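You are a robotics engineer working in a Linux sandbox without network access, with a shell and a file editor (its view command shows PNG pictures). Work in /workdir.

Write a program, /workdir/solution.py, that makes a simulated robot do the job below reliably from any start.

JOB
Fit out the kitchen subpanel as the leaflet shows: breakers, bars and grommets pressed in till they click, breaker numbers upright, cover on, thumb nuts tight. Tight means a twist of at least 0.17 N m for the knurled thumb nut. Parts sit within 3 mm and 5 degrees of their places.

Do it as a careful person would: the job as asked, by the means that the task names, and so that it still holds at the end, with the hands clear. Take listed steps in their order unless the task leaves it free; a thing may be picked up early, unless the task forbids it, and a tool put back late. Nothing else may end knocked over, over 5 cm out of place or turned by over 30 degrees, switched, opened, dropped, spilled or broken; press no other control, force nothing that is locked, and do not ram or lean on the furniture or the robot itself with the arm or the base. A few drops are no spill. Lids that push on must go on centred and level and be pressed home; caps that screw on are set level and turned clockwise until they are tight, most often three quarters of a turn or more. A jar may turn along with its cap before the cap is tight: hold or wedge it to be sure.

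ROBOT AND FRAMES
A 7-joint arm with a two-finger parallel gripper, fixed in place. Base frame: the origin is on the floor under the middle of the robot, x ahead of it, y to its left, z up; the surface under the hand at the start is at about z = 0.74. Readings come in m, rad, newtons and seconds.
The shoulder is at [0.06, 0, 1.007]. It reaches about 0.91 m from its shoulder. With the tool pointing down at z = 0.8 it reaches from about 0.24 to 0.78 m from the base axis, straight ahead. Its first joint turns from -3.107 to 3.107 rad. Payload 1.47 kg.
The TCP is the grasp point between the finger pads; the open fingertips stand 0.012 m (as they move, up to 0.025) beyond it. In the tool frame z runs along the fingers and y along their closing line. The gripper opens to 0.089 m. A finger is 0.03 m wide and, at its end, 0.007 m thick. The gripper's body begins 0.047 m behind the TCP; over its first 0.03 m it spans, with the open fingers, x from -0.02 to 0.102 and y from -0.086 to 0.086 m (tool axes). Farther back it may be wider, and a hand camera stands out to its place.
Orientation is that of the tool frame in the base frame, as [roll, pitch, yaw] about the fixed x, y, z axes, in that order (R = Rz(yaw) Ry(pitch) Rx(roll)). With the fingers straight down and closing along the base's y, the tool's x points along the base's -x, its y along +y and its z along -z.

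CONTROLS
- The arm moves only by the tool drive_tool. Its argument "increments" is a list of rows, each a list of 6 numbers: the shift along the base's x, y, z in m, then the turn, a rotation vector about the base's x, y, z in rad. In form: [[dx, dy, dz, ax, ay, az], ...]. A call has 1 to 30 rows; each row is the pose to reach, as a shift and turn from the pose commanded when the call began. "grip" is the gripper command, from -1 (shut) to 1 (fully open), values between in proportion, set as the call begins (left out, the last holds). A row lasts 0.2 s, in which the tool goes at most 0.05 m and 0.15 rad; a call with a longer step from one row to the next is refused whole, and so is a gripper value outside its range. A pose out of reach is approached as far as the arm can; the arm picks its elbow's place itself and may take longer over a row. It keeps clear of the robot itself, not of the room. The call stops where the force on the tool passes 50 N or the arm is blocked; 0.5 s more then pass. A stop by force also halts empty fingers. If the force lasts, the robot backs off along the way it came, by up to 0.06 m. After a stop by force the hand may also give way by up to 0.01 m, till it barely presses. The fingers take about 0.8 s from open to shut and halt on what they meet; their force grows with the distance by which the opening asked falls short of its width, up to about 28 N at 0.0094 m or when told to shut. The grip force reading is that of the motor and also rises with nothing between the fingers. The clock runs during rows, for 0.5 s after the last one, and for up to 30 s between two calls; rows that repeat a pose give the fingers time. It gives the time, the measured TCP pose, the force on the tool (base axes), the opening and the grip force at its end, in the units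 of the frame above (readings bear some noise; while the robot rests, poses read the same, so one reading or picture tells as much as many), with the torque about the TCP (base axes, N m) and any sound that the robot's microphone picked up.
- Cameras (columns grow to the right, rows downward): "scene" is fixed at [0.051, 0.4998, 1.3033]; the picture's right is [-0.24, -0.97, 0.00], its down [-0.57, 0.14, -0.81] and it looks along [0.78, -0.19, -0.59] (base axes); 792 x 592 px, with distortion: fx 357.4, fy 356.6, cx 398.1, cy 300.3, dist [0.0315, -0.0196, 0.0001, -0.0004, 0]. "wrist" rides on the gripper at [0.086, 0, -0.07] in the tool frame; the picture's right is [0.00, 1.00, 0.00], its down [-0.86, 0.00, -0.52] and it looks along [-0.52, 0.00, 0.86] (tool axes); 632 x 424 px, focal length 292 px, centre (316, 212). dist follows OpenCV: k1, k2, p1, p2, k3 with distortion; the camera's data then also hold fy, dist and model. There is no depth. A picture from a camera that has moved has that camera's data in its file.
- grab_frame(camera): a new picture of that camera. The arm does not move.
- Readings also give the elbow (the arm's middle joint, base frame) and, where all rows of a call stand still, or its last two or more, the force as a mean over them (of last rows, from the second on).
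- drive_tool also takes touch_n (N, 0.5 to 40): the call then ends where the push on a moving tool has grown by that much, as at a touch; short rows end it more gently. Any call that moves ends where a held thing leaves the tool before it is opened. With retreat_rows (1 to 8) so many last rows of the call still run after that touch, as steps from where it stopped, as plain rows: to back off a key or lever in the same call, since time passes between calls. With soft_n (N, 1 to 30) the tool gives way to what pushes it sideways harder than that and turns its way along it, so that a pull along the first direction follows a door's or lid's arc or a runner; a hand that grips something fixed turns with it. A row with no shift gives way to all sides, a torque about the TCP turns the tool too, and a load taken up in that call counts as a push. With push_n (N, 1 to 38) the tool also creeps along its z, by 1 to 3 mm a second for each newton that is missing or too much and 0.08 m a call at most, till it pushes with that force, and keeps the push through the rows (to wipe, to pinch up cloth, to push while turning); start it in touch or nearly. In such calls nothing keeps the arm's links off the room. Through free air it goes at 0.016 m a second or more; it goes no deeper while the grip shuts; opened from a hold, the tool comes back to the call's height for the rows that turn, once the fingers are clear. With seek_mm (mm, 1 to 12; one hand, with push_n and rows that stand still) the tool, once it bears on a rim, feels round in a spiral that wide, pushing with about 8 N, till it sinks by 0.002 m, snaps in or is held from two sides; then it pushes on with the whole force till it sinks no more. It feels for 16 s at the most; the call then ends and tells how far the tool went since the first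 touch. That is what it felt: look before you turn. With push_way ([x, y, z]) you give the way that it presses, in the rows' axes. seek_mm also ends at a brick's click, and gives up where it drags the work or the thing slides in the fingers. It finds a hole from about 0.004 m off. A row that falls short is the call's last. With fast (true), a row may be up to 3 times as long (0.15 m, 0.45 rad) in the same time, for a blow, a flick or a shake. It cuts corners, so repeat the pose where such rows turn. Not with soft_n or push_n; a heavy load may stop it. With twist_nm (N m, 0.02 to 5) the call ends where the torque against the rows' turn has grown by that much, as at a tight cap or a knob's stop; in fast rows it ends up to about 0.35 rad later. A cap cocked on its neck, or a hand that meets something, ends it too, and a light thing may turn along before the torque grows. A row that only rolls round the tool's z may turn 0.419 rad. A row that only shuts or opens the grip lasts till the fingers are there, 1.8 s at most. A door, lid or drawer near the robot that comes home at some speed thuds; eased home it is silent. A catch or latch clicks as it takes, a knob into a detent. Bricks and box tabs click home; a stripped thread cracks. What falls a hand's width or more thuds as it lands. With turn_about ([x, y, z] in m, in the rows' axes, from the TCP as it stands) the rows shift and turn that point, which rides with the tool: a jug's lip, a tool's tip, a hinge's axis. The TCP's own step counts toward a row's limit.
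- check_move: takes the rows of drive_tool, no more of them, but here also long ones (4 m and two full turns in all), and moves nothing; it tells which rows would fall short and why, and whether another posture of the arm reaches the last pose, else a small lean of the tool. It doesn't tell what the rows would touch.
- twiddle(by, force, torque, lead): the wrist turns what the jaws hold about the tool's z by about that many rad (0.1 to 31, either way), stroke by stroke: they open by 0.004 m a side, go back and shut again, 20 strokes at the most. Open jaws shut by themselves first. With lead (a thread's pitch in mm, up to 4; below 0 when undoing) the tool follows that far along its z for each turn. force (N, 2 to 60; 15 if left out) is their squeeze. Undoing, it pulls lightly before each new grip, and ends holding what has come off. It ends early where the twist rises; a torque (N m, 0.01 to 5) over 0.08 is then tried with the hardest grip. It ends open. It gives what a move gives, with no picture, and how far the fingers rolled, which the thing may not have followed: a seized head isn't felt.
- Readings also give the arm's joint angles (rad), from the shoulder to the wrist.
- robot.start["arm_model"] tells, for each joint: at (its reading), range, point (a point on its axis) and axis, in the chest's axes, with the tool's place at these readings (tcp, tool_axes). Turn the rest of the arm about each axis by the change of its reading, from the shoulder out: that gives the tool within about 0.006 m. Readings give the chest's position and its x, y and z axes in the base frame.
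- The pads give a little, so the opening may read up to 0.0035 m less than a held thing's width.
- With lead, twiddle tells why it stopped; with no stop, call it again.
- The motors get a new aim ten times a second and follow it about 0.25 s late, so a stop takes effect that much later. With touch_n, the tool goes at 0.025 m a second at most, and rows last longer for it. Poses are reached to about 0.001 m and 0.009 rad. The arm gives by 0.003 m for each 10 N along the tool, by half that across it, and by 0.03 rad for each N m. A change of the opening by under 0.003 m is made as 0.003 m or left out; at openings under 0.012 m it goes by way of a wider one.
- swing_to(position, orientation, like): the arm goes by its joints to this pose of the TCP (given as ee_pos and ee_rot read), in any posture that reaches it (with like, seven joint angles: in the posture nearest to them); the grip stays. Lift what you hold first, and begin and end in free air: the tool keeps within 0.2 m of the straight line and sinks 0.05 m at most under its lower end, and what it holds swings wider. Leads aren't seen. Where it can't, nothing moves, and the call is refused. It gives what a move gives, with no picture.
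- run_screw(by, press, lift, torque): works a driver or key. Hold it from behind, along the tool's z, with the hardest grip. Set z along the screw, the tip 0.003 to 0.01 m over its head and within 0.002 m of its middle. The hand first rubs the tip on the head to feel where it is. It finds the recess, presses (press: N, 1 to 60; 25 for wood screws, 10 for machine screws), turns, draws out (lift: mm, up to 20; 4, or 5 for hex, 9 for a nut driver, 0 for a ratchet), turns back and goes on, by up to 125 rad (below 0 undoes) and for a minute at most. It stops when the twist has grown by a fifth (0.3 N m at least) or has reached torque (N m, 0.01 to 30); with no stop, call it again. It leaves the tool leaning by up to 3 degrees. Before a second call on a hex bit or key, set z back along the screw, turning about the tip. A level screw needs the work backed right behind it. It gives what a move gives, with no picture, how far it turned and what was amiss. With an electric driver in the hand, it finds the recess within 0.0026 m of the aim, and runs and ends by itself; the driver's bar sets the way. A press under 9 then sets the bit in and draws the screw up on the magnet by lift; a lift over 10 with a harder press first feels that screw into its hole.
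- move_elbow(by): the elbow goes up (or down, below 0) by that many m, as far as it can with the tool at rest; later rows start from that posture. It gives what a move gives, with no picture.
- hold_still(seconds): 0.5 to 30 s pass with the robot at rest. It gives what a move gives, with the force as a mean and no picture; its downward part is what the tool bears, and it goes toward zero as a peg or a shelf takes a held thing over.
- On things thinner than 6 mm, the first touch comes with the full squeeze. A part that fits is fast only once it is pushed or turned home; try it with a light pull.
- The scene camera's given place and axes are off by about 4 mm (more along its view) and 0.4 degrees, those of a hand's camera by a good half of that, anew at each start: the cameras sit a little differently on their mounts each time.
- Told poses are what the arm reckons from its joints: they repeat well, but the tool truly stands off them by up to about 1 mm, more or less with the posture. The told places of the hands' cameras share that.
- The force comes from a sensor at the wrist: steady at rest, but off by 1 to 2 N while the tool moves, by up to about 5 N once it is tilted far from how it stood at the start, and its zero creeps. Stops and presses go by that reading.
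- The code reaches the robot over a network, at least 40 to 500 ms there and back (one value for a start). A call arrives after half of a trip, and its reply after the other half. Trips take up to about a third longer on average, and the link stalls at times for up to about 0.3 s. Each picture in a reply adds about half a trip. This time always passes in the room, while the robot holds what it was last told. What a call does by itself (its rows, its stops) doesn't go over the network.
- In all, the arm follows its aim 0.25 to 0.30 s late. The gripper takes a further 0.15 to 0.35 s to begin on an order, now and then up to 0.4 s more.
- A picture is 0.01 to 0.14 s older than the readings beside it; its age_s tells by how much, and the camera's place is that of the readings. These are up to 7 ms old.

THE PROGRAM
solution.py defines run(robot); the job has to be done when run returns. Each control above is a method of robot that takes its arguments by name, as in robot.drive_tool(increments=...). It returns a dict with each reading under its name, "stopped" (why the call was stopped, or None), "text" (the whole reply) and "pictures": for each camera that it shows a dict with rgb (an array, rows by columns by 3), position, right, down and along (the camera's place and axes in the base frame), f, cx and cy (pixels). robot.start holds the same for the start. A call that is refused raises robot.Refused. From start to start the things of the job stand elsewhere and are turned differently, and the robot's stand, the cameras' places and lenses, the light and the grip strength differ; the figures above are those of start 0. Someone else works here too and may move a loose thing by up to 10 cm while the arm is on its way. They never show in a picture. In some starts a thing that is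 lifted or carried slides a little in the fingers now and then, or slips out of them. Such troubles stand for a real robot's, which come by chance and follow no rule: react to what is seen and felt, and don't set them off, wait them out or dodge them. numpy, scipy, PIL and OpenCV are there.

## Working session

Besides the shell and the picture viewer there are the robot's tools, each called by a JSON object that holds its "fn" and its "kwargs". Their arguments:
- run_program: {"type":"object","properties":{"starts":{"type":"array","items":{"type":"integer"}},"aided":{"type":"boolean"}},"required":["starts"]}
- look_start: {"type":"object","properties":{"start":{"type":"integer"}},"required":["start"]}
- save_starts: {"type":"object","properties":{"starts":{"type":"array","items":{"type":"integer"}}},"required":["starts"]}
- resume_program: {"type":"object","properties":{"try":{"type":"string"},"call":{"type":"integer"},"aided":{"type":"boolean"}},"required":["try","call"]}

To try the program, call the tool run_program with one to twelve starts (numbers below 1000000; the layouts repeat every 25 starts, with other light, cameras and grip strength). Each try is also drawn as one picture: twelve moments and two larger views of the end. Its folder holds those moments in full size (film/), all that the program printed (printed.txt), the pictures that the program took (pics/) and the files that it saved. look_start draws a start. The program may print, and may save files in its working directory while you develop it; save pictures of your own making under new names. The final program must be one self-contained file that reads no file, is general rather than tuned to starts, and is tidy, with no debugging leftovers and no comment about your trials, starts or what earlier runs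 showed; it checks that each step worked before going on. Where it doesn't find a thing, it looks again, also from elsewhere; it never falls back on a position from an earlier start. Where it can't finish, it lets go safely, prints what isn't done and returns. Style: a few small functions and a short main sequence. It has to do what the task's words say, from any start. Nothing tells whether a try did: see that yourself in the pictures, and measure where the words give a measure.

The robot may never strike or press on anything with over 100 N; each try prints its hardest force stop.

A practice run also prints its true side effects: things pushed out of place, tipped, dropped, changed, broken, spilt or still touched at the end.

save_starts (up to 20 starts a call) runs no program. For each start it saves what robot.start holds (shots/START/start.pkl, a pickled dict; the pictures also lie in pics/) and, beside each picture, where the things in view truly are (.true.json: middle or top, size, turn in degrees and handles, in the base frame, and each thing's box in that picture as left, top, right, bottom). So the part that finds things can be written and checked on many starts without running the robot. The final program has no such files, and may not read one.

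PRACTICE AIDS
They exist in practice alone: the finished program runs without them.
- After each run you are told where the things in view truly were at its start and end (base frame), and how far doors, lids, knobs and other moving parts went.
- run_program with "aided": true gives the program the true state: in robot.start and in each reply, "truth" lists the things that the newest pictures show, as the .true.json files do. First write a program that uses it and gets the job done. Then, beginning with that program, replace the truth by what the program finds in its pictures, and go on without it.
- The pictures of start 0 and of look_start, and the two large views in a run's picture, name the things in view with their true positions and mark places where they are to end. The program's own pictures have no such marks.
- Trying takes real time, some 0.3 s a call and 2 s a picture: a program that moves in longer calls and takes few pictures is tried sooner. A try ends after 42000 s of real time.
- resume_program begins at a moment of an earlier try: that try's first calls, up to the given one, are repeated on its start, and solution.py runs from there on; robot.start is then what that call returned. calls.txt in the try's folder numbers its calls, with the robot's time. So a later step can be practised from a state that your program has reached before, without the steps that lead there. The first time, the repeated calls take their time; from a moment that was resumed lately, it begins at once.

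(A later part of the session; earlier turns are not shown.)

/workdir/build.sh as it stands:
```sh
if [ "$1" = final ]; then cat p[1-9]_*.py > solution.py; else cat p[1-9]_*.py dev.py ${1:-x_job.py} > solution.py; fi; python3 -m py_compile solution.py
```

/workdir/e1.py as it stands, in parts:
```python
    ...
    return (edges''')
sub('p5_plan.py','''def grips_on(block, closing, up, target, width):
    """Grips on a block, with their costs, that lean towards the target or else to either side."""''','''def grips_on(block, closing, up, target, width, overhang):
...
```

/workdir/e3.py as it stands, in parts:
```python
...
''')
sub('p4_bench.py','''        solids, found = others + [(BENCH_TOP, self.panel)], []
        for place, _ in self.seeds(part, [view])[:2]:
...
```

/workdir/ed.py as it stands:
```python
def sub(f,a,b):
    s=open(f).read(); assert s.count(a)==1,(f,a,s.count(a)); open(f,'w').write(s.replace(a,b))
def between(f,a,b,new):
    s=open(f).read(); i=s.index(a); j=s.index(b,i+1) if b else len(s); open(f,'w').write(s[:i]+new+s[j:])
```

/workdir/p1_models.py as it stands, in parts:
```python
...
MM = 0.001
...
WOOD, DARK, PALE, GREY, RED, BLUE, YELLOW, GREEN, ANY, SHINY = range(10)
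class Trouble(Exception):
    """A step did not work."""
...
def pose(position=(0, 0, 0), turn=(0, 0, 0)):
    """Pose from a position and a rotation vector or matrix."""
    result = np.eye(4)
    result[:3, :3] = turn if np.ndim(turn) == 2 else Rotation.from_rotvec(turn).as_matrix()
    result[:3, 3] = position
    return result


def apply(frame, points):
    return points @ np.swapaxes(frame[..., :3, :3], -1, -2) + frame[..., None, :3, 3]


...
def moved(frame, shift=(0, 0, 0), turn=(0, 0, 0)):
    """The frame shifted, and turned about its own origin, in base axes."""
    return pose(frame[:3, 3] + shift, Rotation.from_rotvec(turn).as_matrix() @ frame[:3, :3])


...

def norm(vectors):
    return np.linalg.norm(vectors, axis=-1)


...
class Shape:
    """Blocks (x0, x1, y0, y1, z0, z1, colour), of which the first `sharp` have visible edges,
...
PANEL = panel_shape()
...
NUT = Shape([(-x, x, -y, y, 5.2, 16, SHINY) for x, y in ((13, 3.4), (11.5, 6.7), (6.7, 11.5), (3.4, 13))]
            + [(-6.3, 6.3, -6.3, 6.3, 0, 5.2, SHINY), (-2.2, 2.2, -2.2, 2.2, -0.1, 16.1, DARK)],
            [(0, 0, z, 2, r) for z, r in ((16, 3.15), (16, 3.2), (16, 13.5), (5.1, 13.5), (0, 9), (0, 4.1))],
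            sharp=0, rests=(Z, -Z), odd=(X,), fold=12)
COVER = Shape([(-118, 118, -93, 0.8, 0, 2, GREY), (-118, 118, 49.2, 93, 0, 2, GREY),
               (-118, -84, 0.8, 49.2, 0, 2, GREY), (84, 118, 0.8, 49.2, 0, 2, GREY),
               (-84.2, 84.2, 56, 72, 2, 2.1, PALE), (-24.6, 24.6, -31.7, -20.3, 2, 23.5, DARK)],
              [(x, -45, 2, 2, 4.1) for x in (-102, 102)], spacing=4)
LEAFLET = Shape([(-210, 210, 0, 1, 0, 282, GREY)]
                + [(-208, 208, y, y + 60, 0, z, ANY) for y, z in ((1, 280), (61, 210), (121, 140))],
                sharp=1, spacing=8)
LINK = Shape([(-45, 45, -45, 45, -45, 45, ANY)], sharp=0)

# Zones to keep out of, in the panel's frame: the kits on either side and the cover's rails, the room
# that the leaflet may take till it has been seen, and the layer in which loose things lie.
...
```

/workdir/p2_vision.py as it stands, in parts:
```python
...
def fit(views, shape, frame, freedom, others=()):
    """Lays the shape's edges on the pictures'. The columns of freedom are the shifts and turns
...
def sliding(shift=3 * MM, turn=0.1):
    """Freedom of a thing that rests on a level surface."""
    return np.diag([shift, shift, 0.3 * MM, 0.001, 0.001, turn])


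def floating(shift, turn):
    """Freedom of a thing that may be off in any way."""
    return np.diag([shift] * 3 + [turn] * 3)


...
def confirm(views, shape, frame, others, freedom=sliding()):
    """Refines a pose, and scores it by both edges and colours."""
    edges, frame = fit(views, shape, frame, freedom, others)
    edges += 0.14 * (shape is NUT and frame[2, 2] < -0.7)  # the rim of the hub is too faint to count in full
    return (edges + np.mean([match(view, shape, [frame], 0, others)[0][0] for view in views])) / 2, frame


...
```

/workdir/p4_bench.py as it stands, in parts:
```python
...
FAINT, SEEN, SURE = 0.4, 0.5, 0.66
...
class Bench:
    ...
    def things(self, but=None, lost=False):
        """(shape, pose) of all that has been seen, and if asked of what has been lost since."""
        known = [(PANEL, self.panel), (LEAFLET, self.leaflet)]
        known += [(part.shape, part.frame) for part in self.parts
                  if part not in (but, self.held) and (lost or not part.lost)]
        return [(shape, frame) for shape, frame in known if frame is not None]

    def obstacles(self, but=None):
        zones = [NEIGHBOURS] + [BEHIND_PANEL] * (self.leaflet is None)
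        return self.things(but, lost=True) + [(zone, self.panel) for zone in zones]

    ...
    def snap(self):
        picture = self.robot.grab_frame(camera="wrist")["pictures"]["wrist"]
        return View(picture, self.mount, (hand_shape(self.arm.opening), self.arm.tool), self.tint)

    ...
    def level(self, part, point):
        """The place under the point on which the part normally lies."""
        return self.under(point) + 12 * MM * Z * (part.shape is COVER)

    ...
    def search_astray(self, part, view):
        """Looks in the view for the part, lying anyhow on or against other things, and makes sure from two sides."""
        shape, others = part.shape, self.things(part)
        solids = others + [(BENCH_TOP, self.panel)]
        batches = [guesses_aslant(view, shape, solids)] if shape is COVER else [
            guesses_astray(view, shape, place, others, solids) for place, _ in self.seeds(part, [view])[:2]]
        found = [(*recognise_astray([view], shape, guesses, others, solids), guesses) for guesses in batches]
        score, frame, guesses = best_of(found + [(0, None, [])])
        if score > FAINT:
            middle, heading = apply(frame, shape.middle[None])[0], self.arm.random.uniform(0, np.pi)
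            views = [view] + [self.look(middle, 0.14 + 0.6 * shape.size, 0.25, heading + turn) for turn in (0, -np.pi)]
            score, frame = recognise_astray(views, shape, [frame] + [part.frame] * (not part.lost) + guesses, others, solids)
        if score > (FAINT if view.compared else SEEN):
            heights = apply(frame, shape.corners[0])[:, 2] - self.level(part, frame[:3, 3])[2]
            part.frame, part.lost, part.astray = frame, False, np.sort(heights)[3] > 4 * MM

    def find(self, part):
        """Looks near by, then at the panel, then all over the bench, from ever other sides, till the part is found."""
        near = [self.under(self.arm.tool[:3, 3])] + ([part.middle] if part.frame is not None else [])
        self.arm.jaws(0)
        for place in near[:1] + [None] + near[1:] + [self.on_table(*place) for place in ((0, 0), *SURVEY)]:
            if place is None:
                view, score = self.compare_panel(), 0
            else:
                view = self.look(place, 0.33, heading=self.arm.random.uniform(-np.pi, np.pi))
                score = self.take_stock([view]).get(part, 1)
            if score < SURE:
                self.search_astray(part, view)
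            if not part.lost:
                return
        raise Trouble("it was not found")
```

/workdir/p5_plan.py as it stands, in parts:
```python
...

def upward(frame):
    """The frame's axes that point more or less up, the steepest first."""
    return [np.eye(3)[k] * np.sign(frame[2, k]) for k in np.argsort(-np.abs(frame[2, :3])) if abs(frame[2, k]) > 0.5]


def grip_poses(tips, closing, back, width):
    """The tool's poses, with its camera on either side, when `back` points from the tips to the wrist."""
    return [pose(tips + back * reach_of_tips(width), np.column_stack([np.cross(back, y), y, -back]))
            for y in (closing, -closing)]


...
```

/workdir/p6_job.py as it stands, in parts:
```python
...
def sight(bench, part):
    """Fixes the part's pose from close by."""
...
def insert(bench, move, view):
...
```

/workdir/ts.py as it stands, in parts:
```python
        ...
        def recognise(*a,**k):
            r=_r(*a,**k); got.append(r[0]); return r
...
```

```bash
cd /workdir && cat p6_job.py p7_main.py
```

```text
# ---------------------------------------------------------------- handling parts

TIGHT, PITCH = 0.24, 1 * MM
# Shifts (x, y) to try, one after the other, when a part lands on the rim of its place.
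NUDGES = MM * np.array([(0, 0), (0.7, 0), (-0.7, 0), (1.4, 0), (-1.4, 0), (0.3, 0.9), (-0.3, -0.9),
                        (1, -0.9), (-1, 0.9), (2.2, 0), (-2.2, 0), (0, 1.8), (0, -1.8),
                        (1.2, 1.8), (-1.2, -1.8), (-1.2, 1.8), (1.2, -1.8), (0, 3), (0, -3)])


def sight(bench, part):
    """Fixes the part's pose from close by."""
    view, others, shape = bench.snap(), bench.things(part), part.shape
    if part.astray:
        score, frame = confirm([view], shape, part.frame, others, floating(MM, 0.03))
        score += 0.1
    else:
        score, frame = confirm([view], shape, part.frame, others)
        fresh = recognise(view, shape, bench.level(part, part.middle), 0.015, others)
        score, frame = best_of([(score + 0.03, frame), fresh])
    if score < FAINT:
        part.lost = True
        raise Trouble("it is not where it was")
    part.frame = fit([view], shape, frame, floating(2 * MM, 0.02), others)[1] if shape is COVER else frame


def approach(bench, move, planner):
    """Brings the open hand over the part, looks, and gives the move to make from there."""
    for _ in range(3):
        bench.travel(move.start)
        bench.arm.jaws(WIDEST)
        sight(bench, move.part)
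        move = planner(bench, move.part)
        if not move:
            raise Trouble("there is no room for the fingers")
        if np.abs(move.start - bench.arm.joints).max() < 0.15:
            return move
    bench.travel(move.start)
    return move


def pick(bench, move):
    """Grips the part and lifts it; carefully, if it lies where it may be caught."""
    arm, part, tool = bench.arm, move.part, move.part.frame @ move.grip
    left = arm.lower(tool, 6, up=part.frame[:3, :3] @ move.up, grip=grip_value(move.width + SLACK))
    if left > (6 if part.astray else 3) * MM:
        part.lost = True
        raise Trouble("something is in the way of the fingers")
    arm.jaws(0)
    least = 0.8 * move.width - 2 * MM if move.final else min(move.width - 5 * MM, 9 * MM)
    if not arm.holding or not least < arm.opening < move.width + SLACK * (1 if part.astray else 0.4):
        part.lost = True
        raise Trouble("the grip missed")
    if arm.rise(HOVER + 0.01, **({"touch_n": 18} if part.astray else {})) and arm.holding:
        arm.lower(tool, 3)
        part.lost = True
        raise Trouble("it is caught")
    bench.held, bench.grip = part, move.grip
    bench.check_hold()


def gauge(bench):
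    """Fixes how the part sits in the fingers, and gives the view."""
    view, shape = bench.snap(), bench.held.shape
    tool = view.told @ inverse(CAMERA)
    frame, axes = tool @ inverse(bench.grip), np.kron(np.eye(2), tool[:3, :3])
    if shape is NUT:
        axes *= [1, 1, 0.3, 0, 0, 0]
    firm = fit([view], shape, frame, axes * [1.2 * MM, 0.5 * MM, 0.6 * MM, 0.003, 0.012, 0.005])
    score, slid = fit([view], shape, frame, axes * [3 * MM, 0.5 * MM, 4 * MM, 0.003, 0.09, 0.005])
    bench.grip = inverse(best_of([firm, (score - 0.04, slid)])[1]) @ tool
    return view


def carry(bench, move):
    """Takes the part over its goal, and gives the view from there."""
    bench.travel(move.end)
    bench.arm.follow([bench.arm.aim])
    bench.check_hold()
    return gauge(bench)


def let_go(bench, frame, slack):
    """Opens the fingers on a part that rests at the frame, and draws them clear."""
    bench.held.frame, bench.held.astray, bench.held = frame, False, None
    bench.arm.jaws(bench.arm.opening + slack)
    bench.arm.rise(HOVER)


def set_down(bench, frame):
    """Stands the held part on the bench. Unless it meets the bench as expected, it has to be found anew."""
    part = bench.held
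    left = bench.arm.lower(moved(frame @ bench.grip, -10 * MM * Z), 3, 16 * MM)
    bench.check_hold()
    part.lost = part.astray or abs(left - 10 * MM) > 4 * MM
    let_go(bench, frame, SLACK)


def enter(bench, seat):
    """Lowers the held part into its place, feeling round if it lands on the rim and pushing on if it
    rubs part way in. Gives the tool's pose for the seat."""
    arm, part = bench.arm, bench.held
    pace = MM if part.shape is COVER else 2 * MM
    for x, y in NUDGES:
        goal = seat @ pose((x, y, 0)) @ bench.grip
        left = arm.lower(moved(goal, -2 * MM * Z), 3, part.entry + 8 * MM, pace) - 2 * MM
        if part.depth <= left < part.entry - 2 * MM and part.shape is not COVER:
            left = arm.lower(moved(goal, -4 * MM * Z), 9, part.entry + 8 * MM, pace) - 4 * MM
        bench.check_hold()
        if left < part.depth:
            return goal
        arm.rise(4 * MM)
    raise Trouble("it does not go into its place")


def press_home(arm):
    """Pushes down till the part clicks, aiming a little inward since the arm springs outward."""
    inward = np.r_[(arm.points[0] - arm.tool[:3, 3])[:2], 0]
    for force in (22, 32, 40):
        if "snap" not in arm.sounds:
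            arm.follow(steps(arm.aim, moved(arm.aim, 0.036 * (0.15 * inward / norm(inward) - Z)), 1.5 * MM), touch_n=force)
    if "snap" not in arm.sounds:
        raise Trouble("it did not click")


def tighten(bench, goal):
    """Screws the held nut down its stud, with the hand set true over it after every two turns."""
    arm = bench.arm
    height = arm.lower(moved(goal, -2 * MM * Z), 6, 0.03, MM) - 2 * MM
    if height < 4 * MM:
        raise Trouble("it does not take the thread")
    for _ in range(8):
        reply = arm.call("twiddle", by=4 * np.pi, force=20, torque=TIGHT, lead=PITCH / MM)
        arm.aim = arm.tool
        height -= PITCH * float(reply.get("fingers rolled", 0)) / (2 * np.pi)
        if "twist" in (reply["stopped"] or "") and height < 5 * MM:
            return
        if arm.holding:
            arm.jaws(arm.opening + SLACK)
        roll = offset(goal, arm.tool)[5]
        arm.follow([moved(goal, max(height, 0) * Z, roll * Z)] * 2)
    raise Trouble("it does not come tight")


def insert(bench, move, view):
    arm, part = bench.arm, bench.held
    others = bench.things()[1:] + [(part.shape, arm.tool @ inverse(bench.grip))]
    score, panel = fit([view], PANEL, bench.panel, np.diag([0.7 * MM, 0.7 * MM, 0.4 * MM, 0.001, 0.001, 0.002]), others)
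    seat, arm.sounds = panel @ inverse(bench.panel) @ move.goal, ""
    if part.shape is NUT:
        tighten(bench, enter(bench, seat))
    elif part.shape is COVER:
        goal = enter(bench, seat)
        arm.lower(moved(goal, -6 * MM * Z), 10, 0.03, MM)
    else:
        enter(bench, seat)
        press_home(arm)
    let_go(bench, move.goal, 7 * MM)
    part.fitted = True


def back_off(bench, move):
    """Draws the hand clear after a failed move, and puts back what it still holds."""
    arm = bench.arm
    if not bench.held and arm.opening > 5 * MM and move.part.lost:
        arm.jaws(arm.opening + SLACK)
    arm.rise(HOVER)
    if bench.held:
        bench.check_hold()
        bench.travel(move.start)
        set_down(bench, move.part.frame)


def handle(bench, move):
    """Takes a part and fits it or sets it down. Should the part need another move, that will differ."""
    bench.shunned += [move.start, move.end]
    try:
        pick(bench, move)
        view = carry(bench, move)
        if move.final:
            insert(bench, move, view)
        else:
            set_down(bench, move.goal)
    except Trouble:
        back_off(bench, move)
        raise


def push(bench, part, start, tool, stroke):
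    """Slides the part along with the shut fingers."""
    arm = bench.arm
    arm.jaws(0)
    bench.travel(start)
    part.lost = True
    bench.shunned.append(start)
    if arm.lower(tool, 4) < 3 * MM:
        arm.follow(steps(tool, moved(tool, stroke), 5 * MM), touch_n=10)
    arm.rise(HOVER)


def advance(bench, part):
    """Does one thing that brings the part nearer to being fitted."""
    if move := plan(bench, part):
        handle(bench, approach(bench, move, plan))
    elif stroke := plan_push(bench, part):
        push(bench, part, *stroke)
    else:
        handle(bench, approach(bench, plan_room(bench, part), plan_shift))


def install(bench, part):
    """Works on the part till it is fitted, or till so many tries in a row have failed that more will not help."""
    bench.shunned, failures = [], 0
    for _ in range(25):
        try:
            if part.lost or failures:
                bench.find(part)
            advance(bench, part)
            failures = 0
        except Trouble as trouble:
            print(f"{part.name}: {trouble}")
            failures += 1
        if part.fitted:
            return bench.record_panel()
        if bench.held or failures == 8:
            break
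    raise Trouble(f"the {part.name} could not be fitted")


def withdraw(bench):
    """Rests what is still in the fingers on whatever lies under it, and lifts the empty hand away."""
    if bench.held:
        bench.arm.lower(moved(bench.arm.aim, -0.3 * Z), 3)
        let_go(bench, bench.arm.tool @ inverse(bench.grip), SLACK)
    bench.arm.rise(0.03)


def run(robot):
    bench = Bench(robot)
    try:
        bench.get_bearings()
        for part in bench.parts:
            install(bench, part)
    except Trouble as trouble:
        print(f"Stopping: {trouble}. Not done: {', '.join(part.name for part in bench.loose_parts()) or 'nothing'}.")
        with contextlib.suppress(Trouble):
            withdraw(bench)
```

```bash
cd /workdir && cat dev.py && cat x_job.py x_nc.py x_drop.py && cat ed.py lt.py sv.py td.py && ls runs | tail -20
```

```text
# ---- DEV ONLY
import pickle, time as _time
KN={'stopped','text','clock','ee_pos','ee_rot','force','moment','width','finger_force','joint angles','elbow',"joints allow a turn about the tool's z of",'chest position','chest axes','truth','pictures','taken','stops so far','mean force'}
LOG=[]; LINES=[]; KEYS=set()
def dlog(*a):
    LINES.append(' '.join(str(x) for x in a))
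class Spy:
    def __init__(s,r): s.r=r; s.start=r.start; s.Refused=r.Refused; s.n=0; s.last=r.start
    def __getattr__(s,name):
        def call(**k):
            s.n+=1
            a={x:(np.round(np.array(y[-1])*1e3,1).tolist(),len(y)) if x=='increments' else np.round(y,2).tolist() for x,y in k.items() if x not in('orientation','position','camera')}
            try: R=getattr(s.r,name)(**k)
            except s.Refused as e: dlog(s.n,name,a,k.get('position'),'REFUSED',e); raise
            if name=='grab_frame':
                dlog(s.n,'pic'); LOG.append(('pic',s.n,{x:y for x,y in R['pictures'][k['camera']].items() if x!='rgb'},{x:s.last[x] for x in('ee_pos','ee_rot','width')},R.get('truth')))
            else:
                s.last=R; ex=[l for l in R['text'].split('\n') if l.split(':')[0] not in KN and l.strip() and l!=R['stopped']]
                dq=round(float(np.abs(np.array(R['joint angles'])-k['like']).max()),2) if 'like' in k else ''
                dlog(s.n,name,a,'t',R['clock'],R['ee_pos'],'F',R['force'],'M',R['moment'],'w',R['width'],R['finger_force'],dq,R['stopped'] or '',[e for e in ex if not e.startswith('stopped in')] or '')
            return R
        return call
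def _trace(cls,name,show):
    f=cls[name] if isinstance(cls,dict) else getattr(cls,name)
    def g(*a,**k):
        t=_time.process_time(); r=f(*a,**k); x=show(a,r)
        if x: dlog(f'   [{name} {_time.process_time()-t:.1f}s]',x)
        return r
    cls.__setitem__(name,g) if isinstance(cls,dict) else setattr(cls,name,g)
def _fr(f): return None if f is None else ((f[:3,3]*1e3).round(1).tolist(),Rotation.from_matrix(f[:3,:3]).as_euler('zxy',degrees=True).round(1).tolist())
_trace(Bench,'search',lambda a,r:(a[1].name,_fr(None if a[1].lost else inverse(a[0].panel)@a[1].frame)))
_trace(globals(),'calibrate',lambda a,r:(_fr(r[0]),(offset(np.eye(4),r[1])*1e3).round(2).tolist()))
_trace(globals(),'recognise',lambda a,r:f'{r[0]:.2f}' if r[0]>.4 else '')
_trace(Arm,'route',lambda a,r:'detour' if len(r)>1 else '')
def _finish():
    open('log.txt','w').write('\n'.join(LINES)+'\n'); pickle.dump(LOG,open('log.pkl','wb'))
_trace(globals(),'sight',lambda a,r:(a[1].name,_fr(inverse(a[0].panel)@a[1].frame)))
def _state(b,tag='state'): LOG.append((tag,b.panel,b.mount,b.leaflet,[p.frame for p in b.parts],b.robot.n,b.held and b.parts.index(b.held),b.grip))
_trace(globals(),'gauge',lambda a,r:_state(a[0],'gauge'))
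_trace(globals(),'pick',lambda a,r:_state(a[0],'pick'))
_trace(Bench,'search_astray',lambda a,r:(a[1].name,a[2].compared,a[1].astray,_fr(None if a[1].lost else inverse(a[0].panel)@a[1].frame)))
_trace(globals(),'recognise_astray',lambda a,r:f'{len(a[0])} views {r[0]:.2f}')
_trace(Bench,'compare_panel',lambda a,r:_state(a[0],'compare'))
_trace(Bench,'record_panel',lambda a,r:_state(a[0],'record'))
def _before(name,show):
    f=globals()[name]
    def g(*a,**k):
        dlog(*show(*a)); return f(*a,**k)
    globals()[name]=g
_before('handle',lambda b,m:('MOVE',m.part.name,round(m.width*1e3),round(m.cost,1),m.final,'tilt',round(np.degrees(np.arcsin((m.part.frame@m.grip)[2,0]))),'astray'*int(m.part.astray)))
_before('push',lambda b,p,s,t,k:('PUSH',p.name,k.round(3)))
_before('let_go',lambda b,f,s:('   seated' if s<SLACK else '   down',(offset(f@b.grip,b.arm.tool)*1e3).round(1)))
_lower=Arm.lower
def _low(s,*a,**k):
    r=_lower(s,*a,**k); dlog('   left',round(r*1e3,1)); return r
Arm.lower=_low
_print=print
def print(*a): dlog('TROUBLE',' '.join(map(str,a)).replace(':','',1)); _print(*a)
_gauge=gauge
def gauge(b):
    g=b.grip; v=_gauge(b); dlog('   gauge',(offset(inverse(g),inverse(b.grip))*1e3).round(1)); return v
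def run(robot):
    b=Bench(Spy(robot))
    try:
        b.get_bearings(); _state(b)
        for p in b.parts:
            try: install(b,p)
            except Trouble as t: print(t)
            _finish()
        print('NOT DONE',[p.name for p in b.parts if not p.fitted])
    finally:
        _finish()
def run(robot):
    b=Bench(Spy(robot)); rng=np.random.default_rng(int(abs(robot.start['pictures']['wrist']['rgb'].astype(int).sum()))%100000)
    todo={9:1,11:2}; real=carry
    def staged(bench,move):
        i=bench.parts.index(move.part); arm=bench.arm
        if todo.get(i) and move.final:
            if i==9: goal=moved(arm.tool,np.r_[(bench.on_table(0,0)-move.part.middle)[:2]*rng.uniform(.1,.7),.01])
            else: goal=moved(arm.tool,-.01*Z,arm.tool[:3,1]*rng.choice([-.5,.9,1.1]))
            j,good=arm.solve(np.array([goal]),arm.joints[None])
            if good[0] and arm.gaps(j,bench.carried(),bench.obstacles()).min()>.008: bench.travel(j[0])
            todo[i]-=1; arm.jaws(WIDEST); dlog('DROP',move.part.name,'own'); bench.check_hold()
        return real(bench,move)
    def short(bench,goal):
        arm=bench.arm; h=arm.lower(moved(goal,-2*MM*Z),6,.03,MM)-2*MM; _print('nut height',round(h*1e3,1))
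        if h<4*MM: raise Trouble('it does not take the thread')
    globals().update(carry=staged,tighten=short)
    def turner(target):
        def planner(bench,part):
            up=upward(part.frame)[0]
            if not up@target:
                for m in pickings(bench,part,up,grips_for(part,up,target),4*MM):
                    if find_spot(bench,m,target): return m
            return plan_shift(bench,part)
        return planner
    try:
        b.get_bearings(); _state(b)
        for p in b.parts[9:]:
            try:
                if p is b.parts[10]:
                    for k in range(5):
                        try:
                            if p.lost: b.find(p)
                            up=upward(p.frame)[0]
                            if up[2]<0: break
                            pl=turner(Y if up[2]>0 else -Z); m=pl(b,p)
                            if not m: break
                            handle(b,approach(b,m,pl))
                        except Trouble as t: print('staging',t)
                    dlog('DROP',p.name,'flip'); p.lost=True
                install(b,p)
            except Trouble as t: print(t)
            _finish()
            if b.held: break
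        print('NOT DONE',[p.name for p in b.parts[9:] if not p.fitted])
    finally:
        _finish()
def run(robot):
    b=Bench(Spy(robot)); rng=np.random.default_rng(int(abs(robot.start['pictures']['wrist']['rgb'].astype(int).sum()))%100000)
    todo=set(rng.choice(12,4,replace=False).tolist()); real=carry
    def staged(bench,move):
        i=bench.parts.index(move.part)
        if i in todo and (move.final or rng.random()<.5):
            arm=bench.arm; kind=rng.choice(['box','box','rim','cover','part'])
            others=[p for p in bench.loose_parts() if p is not move.part and not p.lost and p.shape is not COVER and apply(inverse(bench.panel),p.middle[None])[0,1]>-.08]
            if i==9: kind='own'; place=bench.parts[9].middle+(bench.on_table(0,0)-bench.parts[9].middle)*rng.choice([.1,.3,.6,.9])
            elif kind=='box': place=bench.on_table(rng.uniform(-.1,.1),rng.uniform(-.06,.075))
            elif kind=='rim': place=bench.on_table(rng.choice([-1,1])*rng.uniform(.11,.14),rng.uniform(-.06,.09))
            elif kind=='cover' or not others: place=bench.parts[9].middle+np.r_[rng.uniform(-.07,.07,2),0]
            else: place=others[rng.integers(len(others))].middle+np.r_[rng.uniform(-.02,.02,2),0]
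            fr=arm.tool@inverse(bench.grip); c=apply(fr,move.part.shape.corners).reshape(-1,3)
            shift=place-c.mean(0); shift[2]=TABLE+(.1 if kind in('box','rim','own') or i>9 else .075)-c[:,2].min()
            j,good=arm.solve(np.array([moved(arm.tool,shift)]),arm.joints[None])
            if good[0] and arm.gaps(j,bench.carried(),bench.obstacles()).min()>.008:
                todo.discard(i); bench.travel(j[0]); arm.jaws(WIDEST); dlog('DROP',move.part.name,kind); print('DROP',move.part.name,kind); check_hold(bench)
        return real(bench,move)
    globals()['carry']=staged
    try:
        b.get_bearings(); _state(b)
        for p in b.parts:
            try: install(b,p)
            except Trouble as t: print(t)
            _finish()
            if b.held: break
        print('NOT DONE',[p.name for p in b.parts if not p.fitted])
        for p in b.parts[10:]:
            if p.fitted and not b.held:
                arm=b.arm; tools=p.frame@NUT.twins@grip_poses(p.tips+2*MM*Z,Y,Z,p.width)[0]; j,good=arm.solve(pose(HOVER*Z)@tools); k=np.argmin(abs(j[:,6])+9*~good)
                b.travel(j[k]); arm.jaws(WIDEST); b.snap(); arm.lower(tools[k],6,grip=grip_value(.04)); arm.jaws(0); a=arm.tool
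                r=arm.follow([moved(arm.aim,turn=-Z*t) for t in np.linspace(.01,.3,30)],twist_nm=0.17)
                dlog('TORQUE',p.name,r['stopped'],offset(a,arm.tool)[5].round(3),r['moment']); arm.jaws(.045); arm.rise(HOVER); b.snap()
    finally:
        _finish()
def sub(f,a,b):
    s=open(f).read(); assert s.count(a)==1,(f,a,s.count(a)); open(f,'w').write(s.replace(a,b))
def between(f,a,b,new):
    s=open(f).read(); i=s.index(a); j=s.index(b,i+1) if b else len(s); open(f,'w').write(s[:i]+new+s[j:])
# lt.py RUN word a b : compact log merged with truth in the panel frame
from lib import *
import re
d=glob.glob('runs/'+sys.argv[1])[0]; w=sys.argv[2]; a,b=int(sys.argv[3]),int(sys.argv[4]); L=pickle.load(open(d+'/log.pkl','rb')); panel=[l for l in L if l[0]=='state'][0][1]
PIC={l[1]:l for l in L if l[0]=='pic'}; loc=lambda c:(apply(inverse(panel),np.array([c]))[0]*1e3).round().astype(int).tolist(); n=0; seen=set(); out=[]
for l in open(d+'/log.txt'):
    m=re.match(r'(\d+) (\w+)',l)
    if m: n=int(m.group(1))
    if not a<=n<=b: continue
    if m and m.group(2)=='pic':
        s=''
        for t in PIC[n][4] or []:
            k=(t['name'],tuple(t['centre']),t['tilt'])
            if w in t['name'] and k not in seen: seen.add(k); s+=f" T{loc(t['centre'])}t{t['tilt']}"
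        out.append(f'#{n}'+s)
    elif m:
        if "'grip': -1" in l and 'MOVE' in ''.join(out[-2:]): out.append('w'+re.search(r' w ([\d.]+)',l).group(1))
        if 'thud' in l: out.append('thud')
        if 'passed its limit' in l: out.append(f'FORCE@{n}')
        if 'REFUSED' in l: out.append('REFUSED')
    elif '[recognise ' in l or '[route' in l or ('[search ' in l and 'None' in l) or l.startswith('   down'): pass
    else: out.append(re.sub(r" [\d.]+s\]|np\.|_(?=,)|\('[a-z ]+',|[\[\]()]","",l.strip()).replace(', ',',').replace('  ',' ')+('\n' if l.startswith(('TROUBLE','DROP')) else ''))
print(' '.join(out).replace('MOVE','\nMOVE').replace('\n\n','\n'))
from lib import *
o=[]
for a in sys.argv[1:]:
    d,i=a.split(':'); ids=[int(k) for k in i.split(',')]; V,L=run_views(glob.glob(f'runs/{d}')[0],only=ids)
    for k in ids:
        im=bgr(V[k],g=.7); cv2.putText(im,str(k),(5,20),0,.6,(0,255,0),2); o.append(im)
sheet(o,3)
from lib import *
import lib
def bench_at(run,n):
    d=glob.glob('runs/'+run)[0]; s=int(d.split('start')[1]); L=pickle.load(open(d+'/log.pkl','rb'))
    st=[l for l in L if l[0]!='pic' and l[5]<=n][-1]
    b=Bench(Fake(start_of(s))); b.panel,b.mount,b.leaflet=st[1:4]
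    for p,f in zip(b.parts,st[4]):
        p.frame,p.lost=f,f is None
        p.fitted=f is not None and norm(f[:3,3]-(b.panel@p.seat)[:3,3])<.003
    return b,d
if __name__=='__main__':
    b,d=bench_at(sys.argv[1],int(sys.argv[3].split(',')[0])); part=b.parts[int(sys.argv[2])]; part.lost=True
    ids=[int(x) for x in sys.argv[3].split(',')]; V,_=run_views(d,b.mount,ids); o=[]
    _r=recognise
    def rec(view,shape,place,*a,**k):
        r=_r(view,shape,place,*a,**k); print('   seed',(apply(inverse(b.panel),place[None])[0]*1e3).round(),round(r[0],2),None if r[1] is None else ((inverse(b.panel)@r[1])[:3,3]*1e3).round()); return r
    lib.recognise=rec
    for i in ids:
        print(i); part.lost=True; print(b.take_stock([V[i]]).get(part)); im=bgr(V[i])
        if not part.lost: draw(im,V[i],part.shape,part.frame)
        o+=[im,cv2.cvtColor(np.uint8(127+127*V[i].maps[...,part.shape.key]),cv2.COLOR_GRAY2BGR)]
    sheet(o,2)
016_start56
016_start59
016_start60
016_start63
016_start64
016_start65
016_start66
016_start67
016_start68
016_start72
017_start75
017_start77
017_start78
017_start80
017_start82
017_start83
017_start85
017_start87
017_start89
017_start91
```

```bash
cd /workdir && mkdir -p old/c8 && cp p*.py dev.py old/c8/ && cat > /tmp/e.py <<'EOF'
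import sys; sys.path.insert(0,'/workdir')
from ed import *
sub('p1_models.py','''LINK = Shape(''','''RAILS = Shape([(185, 201, -136, 26, 0, 12, WOOD), (375, 391, -136, 26, 0, 12, WOOD), (200, 376, -66, -44, 0, 6, WOOD)],
              sharp=0)  # the cover's rest, in the panel's frame
LINK = Shape(''')
between('p1_models.py','# Zones to keep out of','BEHIND_PANEL','''# Zones to keep out of, in the panel's frame: the kits on either side, the room that the leaflet
# may take till it has been seen, and the layer in which loose things lie.
NEIGHBOURS = Shape([(475, 1200, -125, 35, 0, 45, ANY), (555, 1200, -140, 170, 0, 45, ANY),
                    (615, 1200, -140, 170, 0, 200, ANY), (555, 1200, 165, 450, 0, 285, ANY),
                    (-555, -1200, 40, 450, 0, 130, ANY)], sharp=0)
''')
sub('p4_bench.py','known = [(PANEL, self.panel), (LEAFLET, self.leaflet)]','known = [(PANEL, self.panel), (RAILS, self.panel), (LEAFLET, self.leaflet)]')
between('p4_bench.py','''            heights = apply(frame, shape.corners[0])''','''    def find(self, part)''','''            self.found_at(part, frame)

    def found_at(self, part, frame):
        """Notes the part's pose, made exactly flat if it lies about flat on the bench."""
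        shape = part.shape
        if shape is NUT:
            frame = frame @ pose(turn=Z * np.arctan2(frame[2, 1], frame[2, 0]))
        flat = moved(frame @ pose(shape.middle), turn=np.cross(frame[:3, :3] @ upward(frame)[0], Z)) @ pose(-shape.middle)
        flat[2, 3] += self.level(part, flat[:3, 3])[2] - apply(flat, shape.corners)[..., 2].min()
        part.astray = np.abs(apply(flat - frame, shape.corners)[..., 2]).max() > 4 * MM
        part.frame, part.lost = frame if part.astray else flat, False

''')
between('p5_plan.py','def upward(frame)','def grip_poses','')
sub('p1_models.py','''def norm(vectors):''','''def upward(frame):
    """The frame's axes that point more or less up, the steepest first."""
    return [np.eye(3)[k] * np.sign(frame[2, k]) for k in np.argsort(-np.abs(frame[2, :3])) if abs(frame[2, k]) > 0.5]


def norm(vectors):''')
between('p6_job.py','def sight(','def approach','''def sight(bench, part):
    """Fixes the part's pose from close by. The cover is sought widely, as its long edges also fit when it has slid."""
    view, others, shape = bench.snap(), bench.things(part), part.shape
    score, frame = confirm([view], shape, part.frame, others, floating(MM, 0.03) if part.astray else sliding())
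    score += 0.1 if part.astray else 0.03
    if shape is COVER or not part.astray:
        fresh = recognise(view, shape, bench.level(part, part.middle), 0.115 if shape is COVER else 0.015, others)
        if fresh[0] > score:
            (score, frame), part.astray = fresh, False
    if score < FAINT:
        part.lost = True
        raise Trouble("it is not where it was")
    part.frame = fit([view], shape, frame, floating(2 * MM, 0.02), others)[1] if shape is COVER else frame


''')
EOF
python3 /tmp/e.py && sh build.sh final && cat lib.py ts.py tc.py
```

```text
import pickle,glob,time,sys,json,os
exec(''.join(open(f).read() for f in sorted(glob.glob('p[1-9]_*.py'))))
class Fake:
    class Refused(Exception): pass
    def __init__(s,st): s.start=st
def start_of(s): return pickle.load(open(f'shots/{s%25}/start.pkl','rb'))
def truth(s):
    T={}
    for f in glob.glob(f'shots/{s%25}/pics/*.true.json'):
        J=json.load(open(f))
        for t in (J if isinstance(J,list) else J['things']): T[t['name'],tuple(t['centre'])]=t
    return list(T.values())
def toolpose(r): return pose(r['ee_pos'],Rotation.from_euler('xyz',r['ee_rot']).as_matrix())
def run_views(d,mount=np.eye(4),only=None):
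    L=pickle.load(open(d+'/log.pkl','rb')); F=sorted(glob.glob(d+'/pics/*_wrist.png'),key=lambda f:int(f.split('/')[-1].split('_')[0]))[1:]; V={}
    P=[l for l in L if l[0]=='pic']
    tint=tones(np.float32(cv2.imread(F[0])[:,:,::-1]))[1][1:]
    for l,f in zip(P,F[-len(P):] if len(F)>len(P) else F):
        if only is not None and l[1] not in only: continue
        p=dict(l[2]); p['rgb']=cv2.imread(f)[:,:,::-1]; V[l[1]]=View(p,mount,(hand_shape(l[3]['width']),toolpose(l[3])),tint)
    return V,L
def bgr(v,k=1,g=.8): return cv2.resize(np.uint8(255*(v.rgb/255)**g)[:,:,::-1],None,fx=k,fy=k,interpolation=cv2.INTER_CUBIC)
def draw(im,v,shape,frame,others=(),k=1,col=(0,255,0)):
    for p in visible_edges(v,shape,frame,others)[1]: cv2.circle(im,tuple(np.int32(((p+.5)*k-.5)*8)),4,col,-1,shift=3)
def sheet(o,n=10,f='v/a.png'):
    o=o+[o[0]*0]*(-len(o)%n); cv2.imwrite(f,np.vstack([np.hstack(o[i:i+n]) for i in range(0,len(o),n)]))
def crop(v,sh,fr,txt,c,size=190,oth=(),dr=True):
    px=v.project(np.array(c)); r=int(sh.size*.62*v.focal/((c-v.eye)@v.camera[:3,2]))+3; k=size/(2*r)
    M=np.array([[k,0,size/2-k*px[0]],[0,k,size/2-k*px[1]]]); im=cv2.warpAffine(bgr(v,g=.7),M,(size,size),flags=cv2.INTER_CUBIC)
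    if fr is not None and dr:
        for p in visible_edges(v,sh,fr,oth)[1]: cv2.circle(im,tuple(np.int32((M@np.r_[p,1])*8)),5,(0,255,0),-1,shift=3)
    cv2.putText(im,txt,(2,12),0,.42,(0,0,0),3);cv2.putText(im,txt,(2,12),0,.42,(255,255,255),1); return im
def key(p): return {'left':p.name.split()[1] if ' ' in p.name else '','right':p.name.split()[-1 if 'red' not in p.name else 1] if ' ' in p.name else ''}.get(p.name.split()[0],p.name.split()[0]).replace('nut','thumb').replace('cover','panel cover')
from lib import *
S=pickle.load(open('v/states.pkl','rb')) if os.path.exists('v/states.pkl') else {}
for d in sys.argv[1:]:
    s=int(d.split('start')[1]); V,L=run_views(d); _,panel,mount,leaf,frames,*_=[l for l in L if l[0]=='state'][0]; T=truth(s)
    b=Bench(Fake(start_of(s))); b.panel,b.mount=panel,mount; vs=list(V.values())[:7]
    for v in vs: v.mount(mount)
    t=time.time(); b.find_leaflet(vs[0])
    sc={}; allsc={}
    import lib; _r=lib.recognise
    for p in sorted(b.parts,key=lambda p:(p.shape.key in (GREY,PALE),-p.shape.size)):
        got=[]
        def recognise(*a,**k):
            r=_r(*a,**k); got.append(r[0]); return r
        lib.recognise=recognise; b.search(p,vs); sc[p.name]=max(got,default=0); allsc[p.name]=got
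    lib.recognise=_r; o=[]
    for p in b.parts:
        c=[np.array(x['centre']) for x in T if key(p) in x['name']]
        e='MISS' if p.frame is None else f'{min([norm(p.middle-x) for x in c],default=np.nan)*1e3:.0f}'
        o.append(f"{p.name[:2]}{p.name.split()[-1][:3]}:{sc[p.name]:.2f}/{e}")
    lf=[x for x in T if 'subpanel leaf' in x['name']]
    le='' if not lf or b.leaflet is None else (np.round((b.leaflet[:2,3]+.0965*b.leaflet[:2,1]/norm(b.leaflet[:2,1])-lf[0]['centre'][:2])*1e3),round(np.degrees(np.arctan2(b.leaflet[1,0],b.leaflet[0,0]))-lf[0]['yaw']))
    print(s,f'{time.time()-t:.0f}s',round(panel[2,3],4),*o,le)
    S[s%25]=(panel,b.leaflet,[p.frame for p in b.parts])
pickle.dump(S,open('v/states.pkl','wb'))
from td import *
import lib
o=[]
for run,ids in (('016_start56',[461,469,471,473,475,477]),('016_start64',[452,454,456,458,460]),('016_start67',[709,711,713,715,717]),('016_start72',[673,675,678]),('016_start66',[418]))[int(sys.argv[1])::2]:
    b,d=bench_at(run,ids[0]); V,L=run_views(d,b.mount,ids); PIC={l[1]:l for l in L if l[0]=='pic'}; p=b.parts[9]
    t=[t for i in ids for t in PIC[i][4] if 'panel cover' in t['name']][0]; c=np.array(t['centre'])
    others=b.things(p); solids=others+[(BENCH_TOP,b.panel)]
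    for i in ids:
        v=V[i]; t0=time.time(); place=v.onto(v.eye+v.camera[:3,2],TABLE+.03); g=guesses_aslant(v,COVER,place,others,solids); t1=time.time()
        s,f=recognise_astray([v],COVER,g,others,solids); m=apply(f,COVER.middle[None])[0]
        print(run,i,f'{t1-t0:.0f}+{time.time()-t1:.0f}s off{norm((place-c)[:2])*1e3:.0f} score {s:.2f} err',((m-c)*1e3).round(),'tilt',np.degrees(np.arccos(f[2,2])).round(),t['tilt'],flush=True)
```

```bash
cd /workdir && export OMP_NUM_THREADS=1 OPENBLAS_NUM_THREADS=1 && cp v/states.pkl v/states_bak.pkl && (timeout 550 python3 ts.py runs/017_start75 runs/017_start77 runs/017_start78 runs/017_start80 runs/017_start82 > /tmp/a.txt 2>&1 & timeout 550 python3 ts.py runs/017_start83 runs/017_start85 runs/017_start87 runs/017_start89 runs/017_start91 > /tmp/b.txt 2>&1; wait); cat /tmp/a.txt /tmp/b.txt; cp v/states_bak.pkl v/states.pkl; python3 lt.py 017_start75 'panel cover' 15 80 | cut -c1-900
```

```text
75 9s 0.7406 grbre:0.72/1 lebre:0.76/1 blbre:0.74/1 ribre:0.56/1 yebre:0.68/2 whbar:0.72/1 grbar:0.69/1 legro:0.68/1 rigro:0.66/1 cocov:0.72/1 lenut:0.67/2 rinut:0.68/1 
77 12s 0.7411 grbre:0.74/2 lebre:0.73/2 blbre:0.71/2 ribre:0.66/2 yebre:0.54/2 whbar:0.63/2 grbar:0.69/3 legro:0.67/3 rigro:0.68/3 cocov:0.73/2 lenut:0.70/2 rinut:0.68/2 
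78 6s 0.7407 grbre:0.75/2 lebre:0.79/2 blbre:0.74/2 ribre:0.66/2 yebre:0.78/2 whbar:0.78/1 grbar:0.76/2 legro:0.71/2 rigro:0.71/2 cocov:0.76/1 lenut:0.75/2 rinut:0.74/1 
80 5s 0.7398 grbre:0.80/2 lebre:0.85/2 blbre:0.81/1 ribre:0.81/1 yebre:0.81/1 whbar:0.85/1 grbar:0.78/2 legro:0.80/1 rigro:0.80/1 cocov:0.80/1 lenut:0.81/2 rinut:0.69/1 
82 7s 0.7398 grbre:0.74/1 lebre:0.72/1 blbre:0.77/1 ribre:0.54/1 yebre:0.79/1 whbar:0.77/1 grbar:0.69/0 legro:0.75/1 rigro:0.74/1 cocov:0.78/1 lenut:0.72/1 rinut:0.74/1 
83 12s 0.74 grbre:0.73/0 lebre:0.72/0 blbre:0.78/1 ribre:0.74/1 yebre:0.58/1 whbar:0.78/0 grbar:0.77/1 legro:0.76/1 rigro:0.42/MISS cocov:0.80/1 lenut:0.69/0 rinut:0.73/1 
85 7s 0.7401 grbre:0.76/1 lebre:0.76/1 blbre:0.81/0 ribre:0.75/2 yebre:0.71/1 whbar:0.81/0 grbar:0.81/1 legro:0.83/1 rigro:0.79/1 cocov:0.76/0 lenut:0.78/1 rinut:0.77/0 (array([ 3., -1.]), 0)
87 6s 0.7397 grbre:0.77/1 lebre:0.68/1 blbre:0.79/1 ribre:0.48/MISS yebre:0.72/1 whbar:0.80/1 grbar:0.72/1 legro:0.72/1 rigro:0.70/1 cocov:0.80/1 lenut:0.78/0 rinut:0.78/0 
89 5s 0.7399 grbre:0.81/0 lebre:0.68/1 blbre:0.72/1 ribre:0.83/1 yebre:0.74/1 whbar:0.79/1 grbar:0.76/1 legro:0.81/1 rigro:0.76/0 cocov:0.78/0 lenut:0.69/0 rinut:0.69/1 
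91 7s 0.7409 grbre:0.75/1 lebre:0.70/1 blbre:0.77/1 ribre:0.58/0 yebre:0.64/1 whbar:0.77/1 grbar:0.75/1 legro:0.69/1 rigro:0.76/1 cocov:0.79/1 lenut:0.76/1 rinut:0.78/1 
#16 T[287, -55, 23]t0 calibrate 540.4,154.3,740.6,-90.0,-0.1,-0.3,0.85,-2.3,-1.26,0.68,1.24,-0.07 search -351.0,17.3,11.9,0.9,-70.1,-90.8 search -287.4,-152.7,12.8,1.0,-72.1,-90.9 search -161.5,-132.1,12.5,0.3,4.5,-89.9 search -179.0,11.5,11.8,0.5,51.4,-89.5 search 299.9,208.1,5.4,89.5,-50.2,90.4 search 287.9,-55.4,12.2,0.0,-0.3,0.1 search -229.6,148.5,-0.7,84.5,-0.3,0.1 search 176.1,140.3,6.0,-89.7,-14.2,-90.0 search 302.1,115.8,7.2,89.3,-61.8,90.7 search 176.3,85.1,7.5,-89.1,68.6,-89.1 search -282.5,-10.5,0.5,180.0,-0.3,0.1 search -264.2,235.4,-0.9,-168.0,-0.3,0.1 #19 #22 sight 287.8,-55.1,12.5,0.0,-0.0,0.0 
MOVE cover 12 1.6 True tilt 0 left 0.1 w0.0129 DROP cover own
 TROUBLE cover it slipped out of the fingers
 #32 T[189, -48, 58]t20 recognise_astray 1 views 0.70 #34 #36 recognise_astray 3 views 0.70 search_astray False,False,186.4,-46.7,48.3,-1.6,5.3,19.9 #39 T[242, -63, 21]t2 sight 208.1,-61.6,12.5,-1.8,-0.5,2.0 #42 sight 208.3,-61.7,12.6,-1.8,-0.4,2.2 
MOVE cover 12 1.7 True tilt 2 left -0.2 w0.0129 #48 T[32, 0, 152]t1 gauge 1.6 0.  0. -0.9 14.9 -2.8 left 15.5 left 10.8 left 10.8 left 10.8 left 10.7 left 10.7 left 10.9 left 10.7 left 10.8 left 10.8 left 10.6 left 10.7 left 10.6 left 10.6 left 10.5 left 10.7
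```

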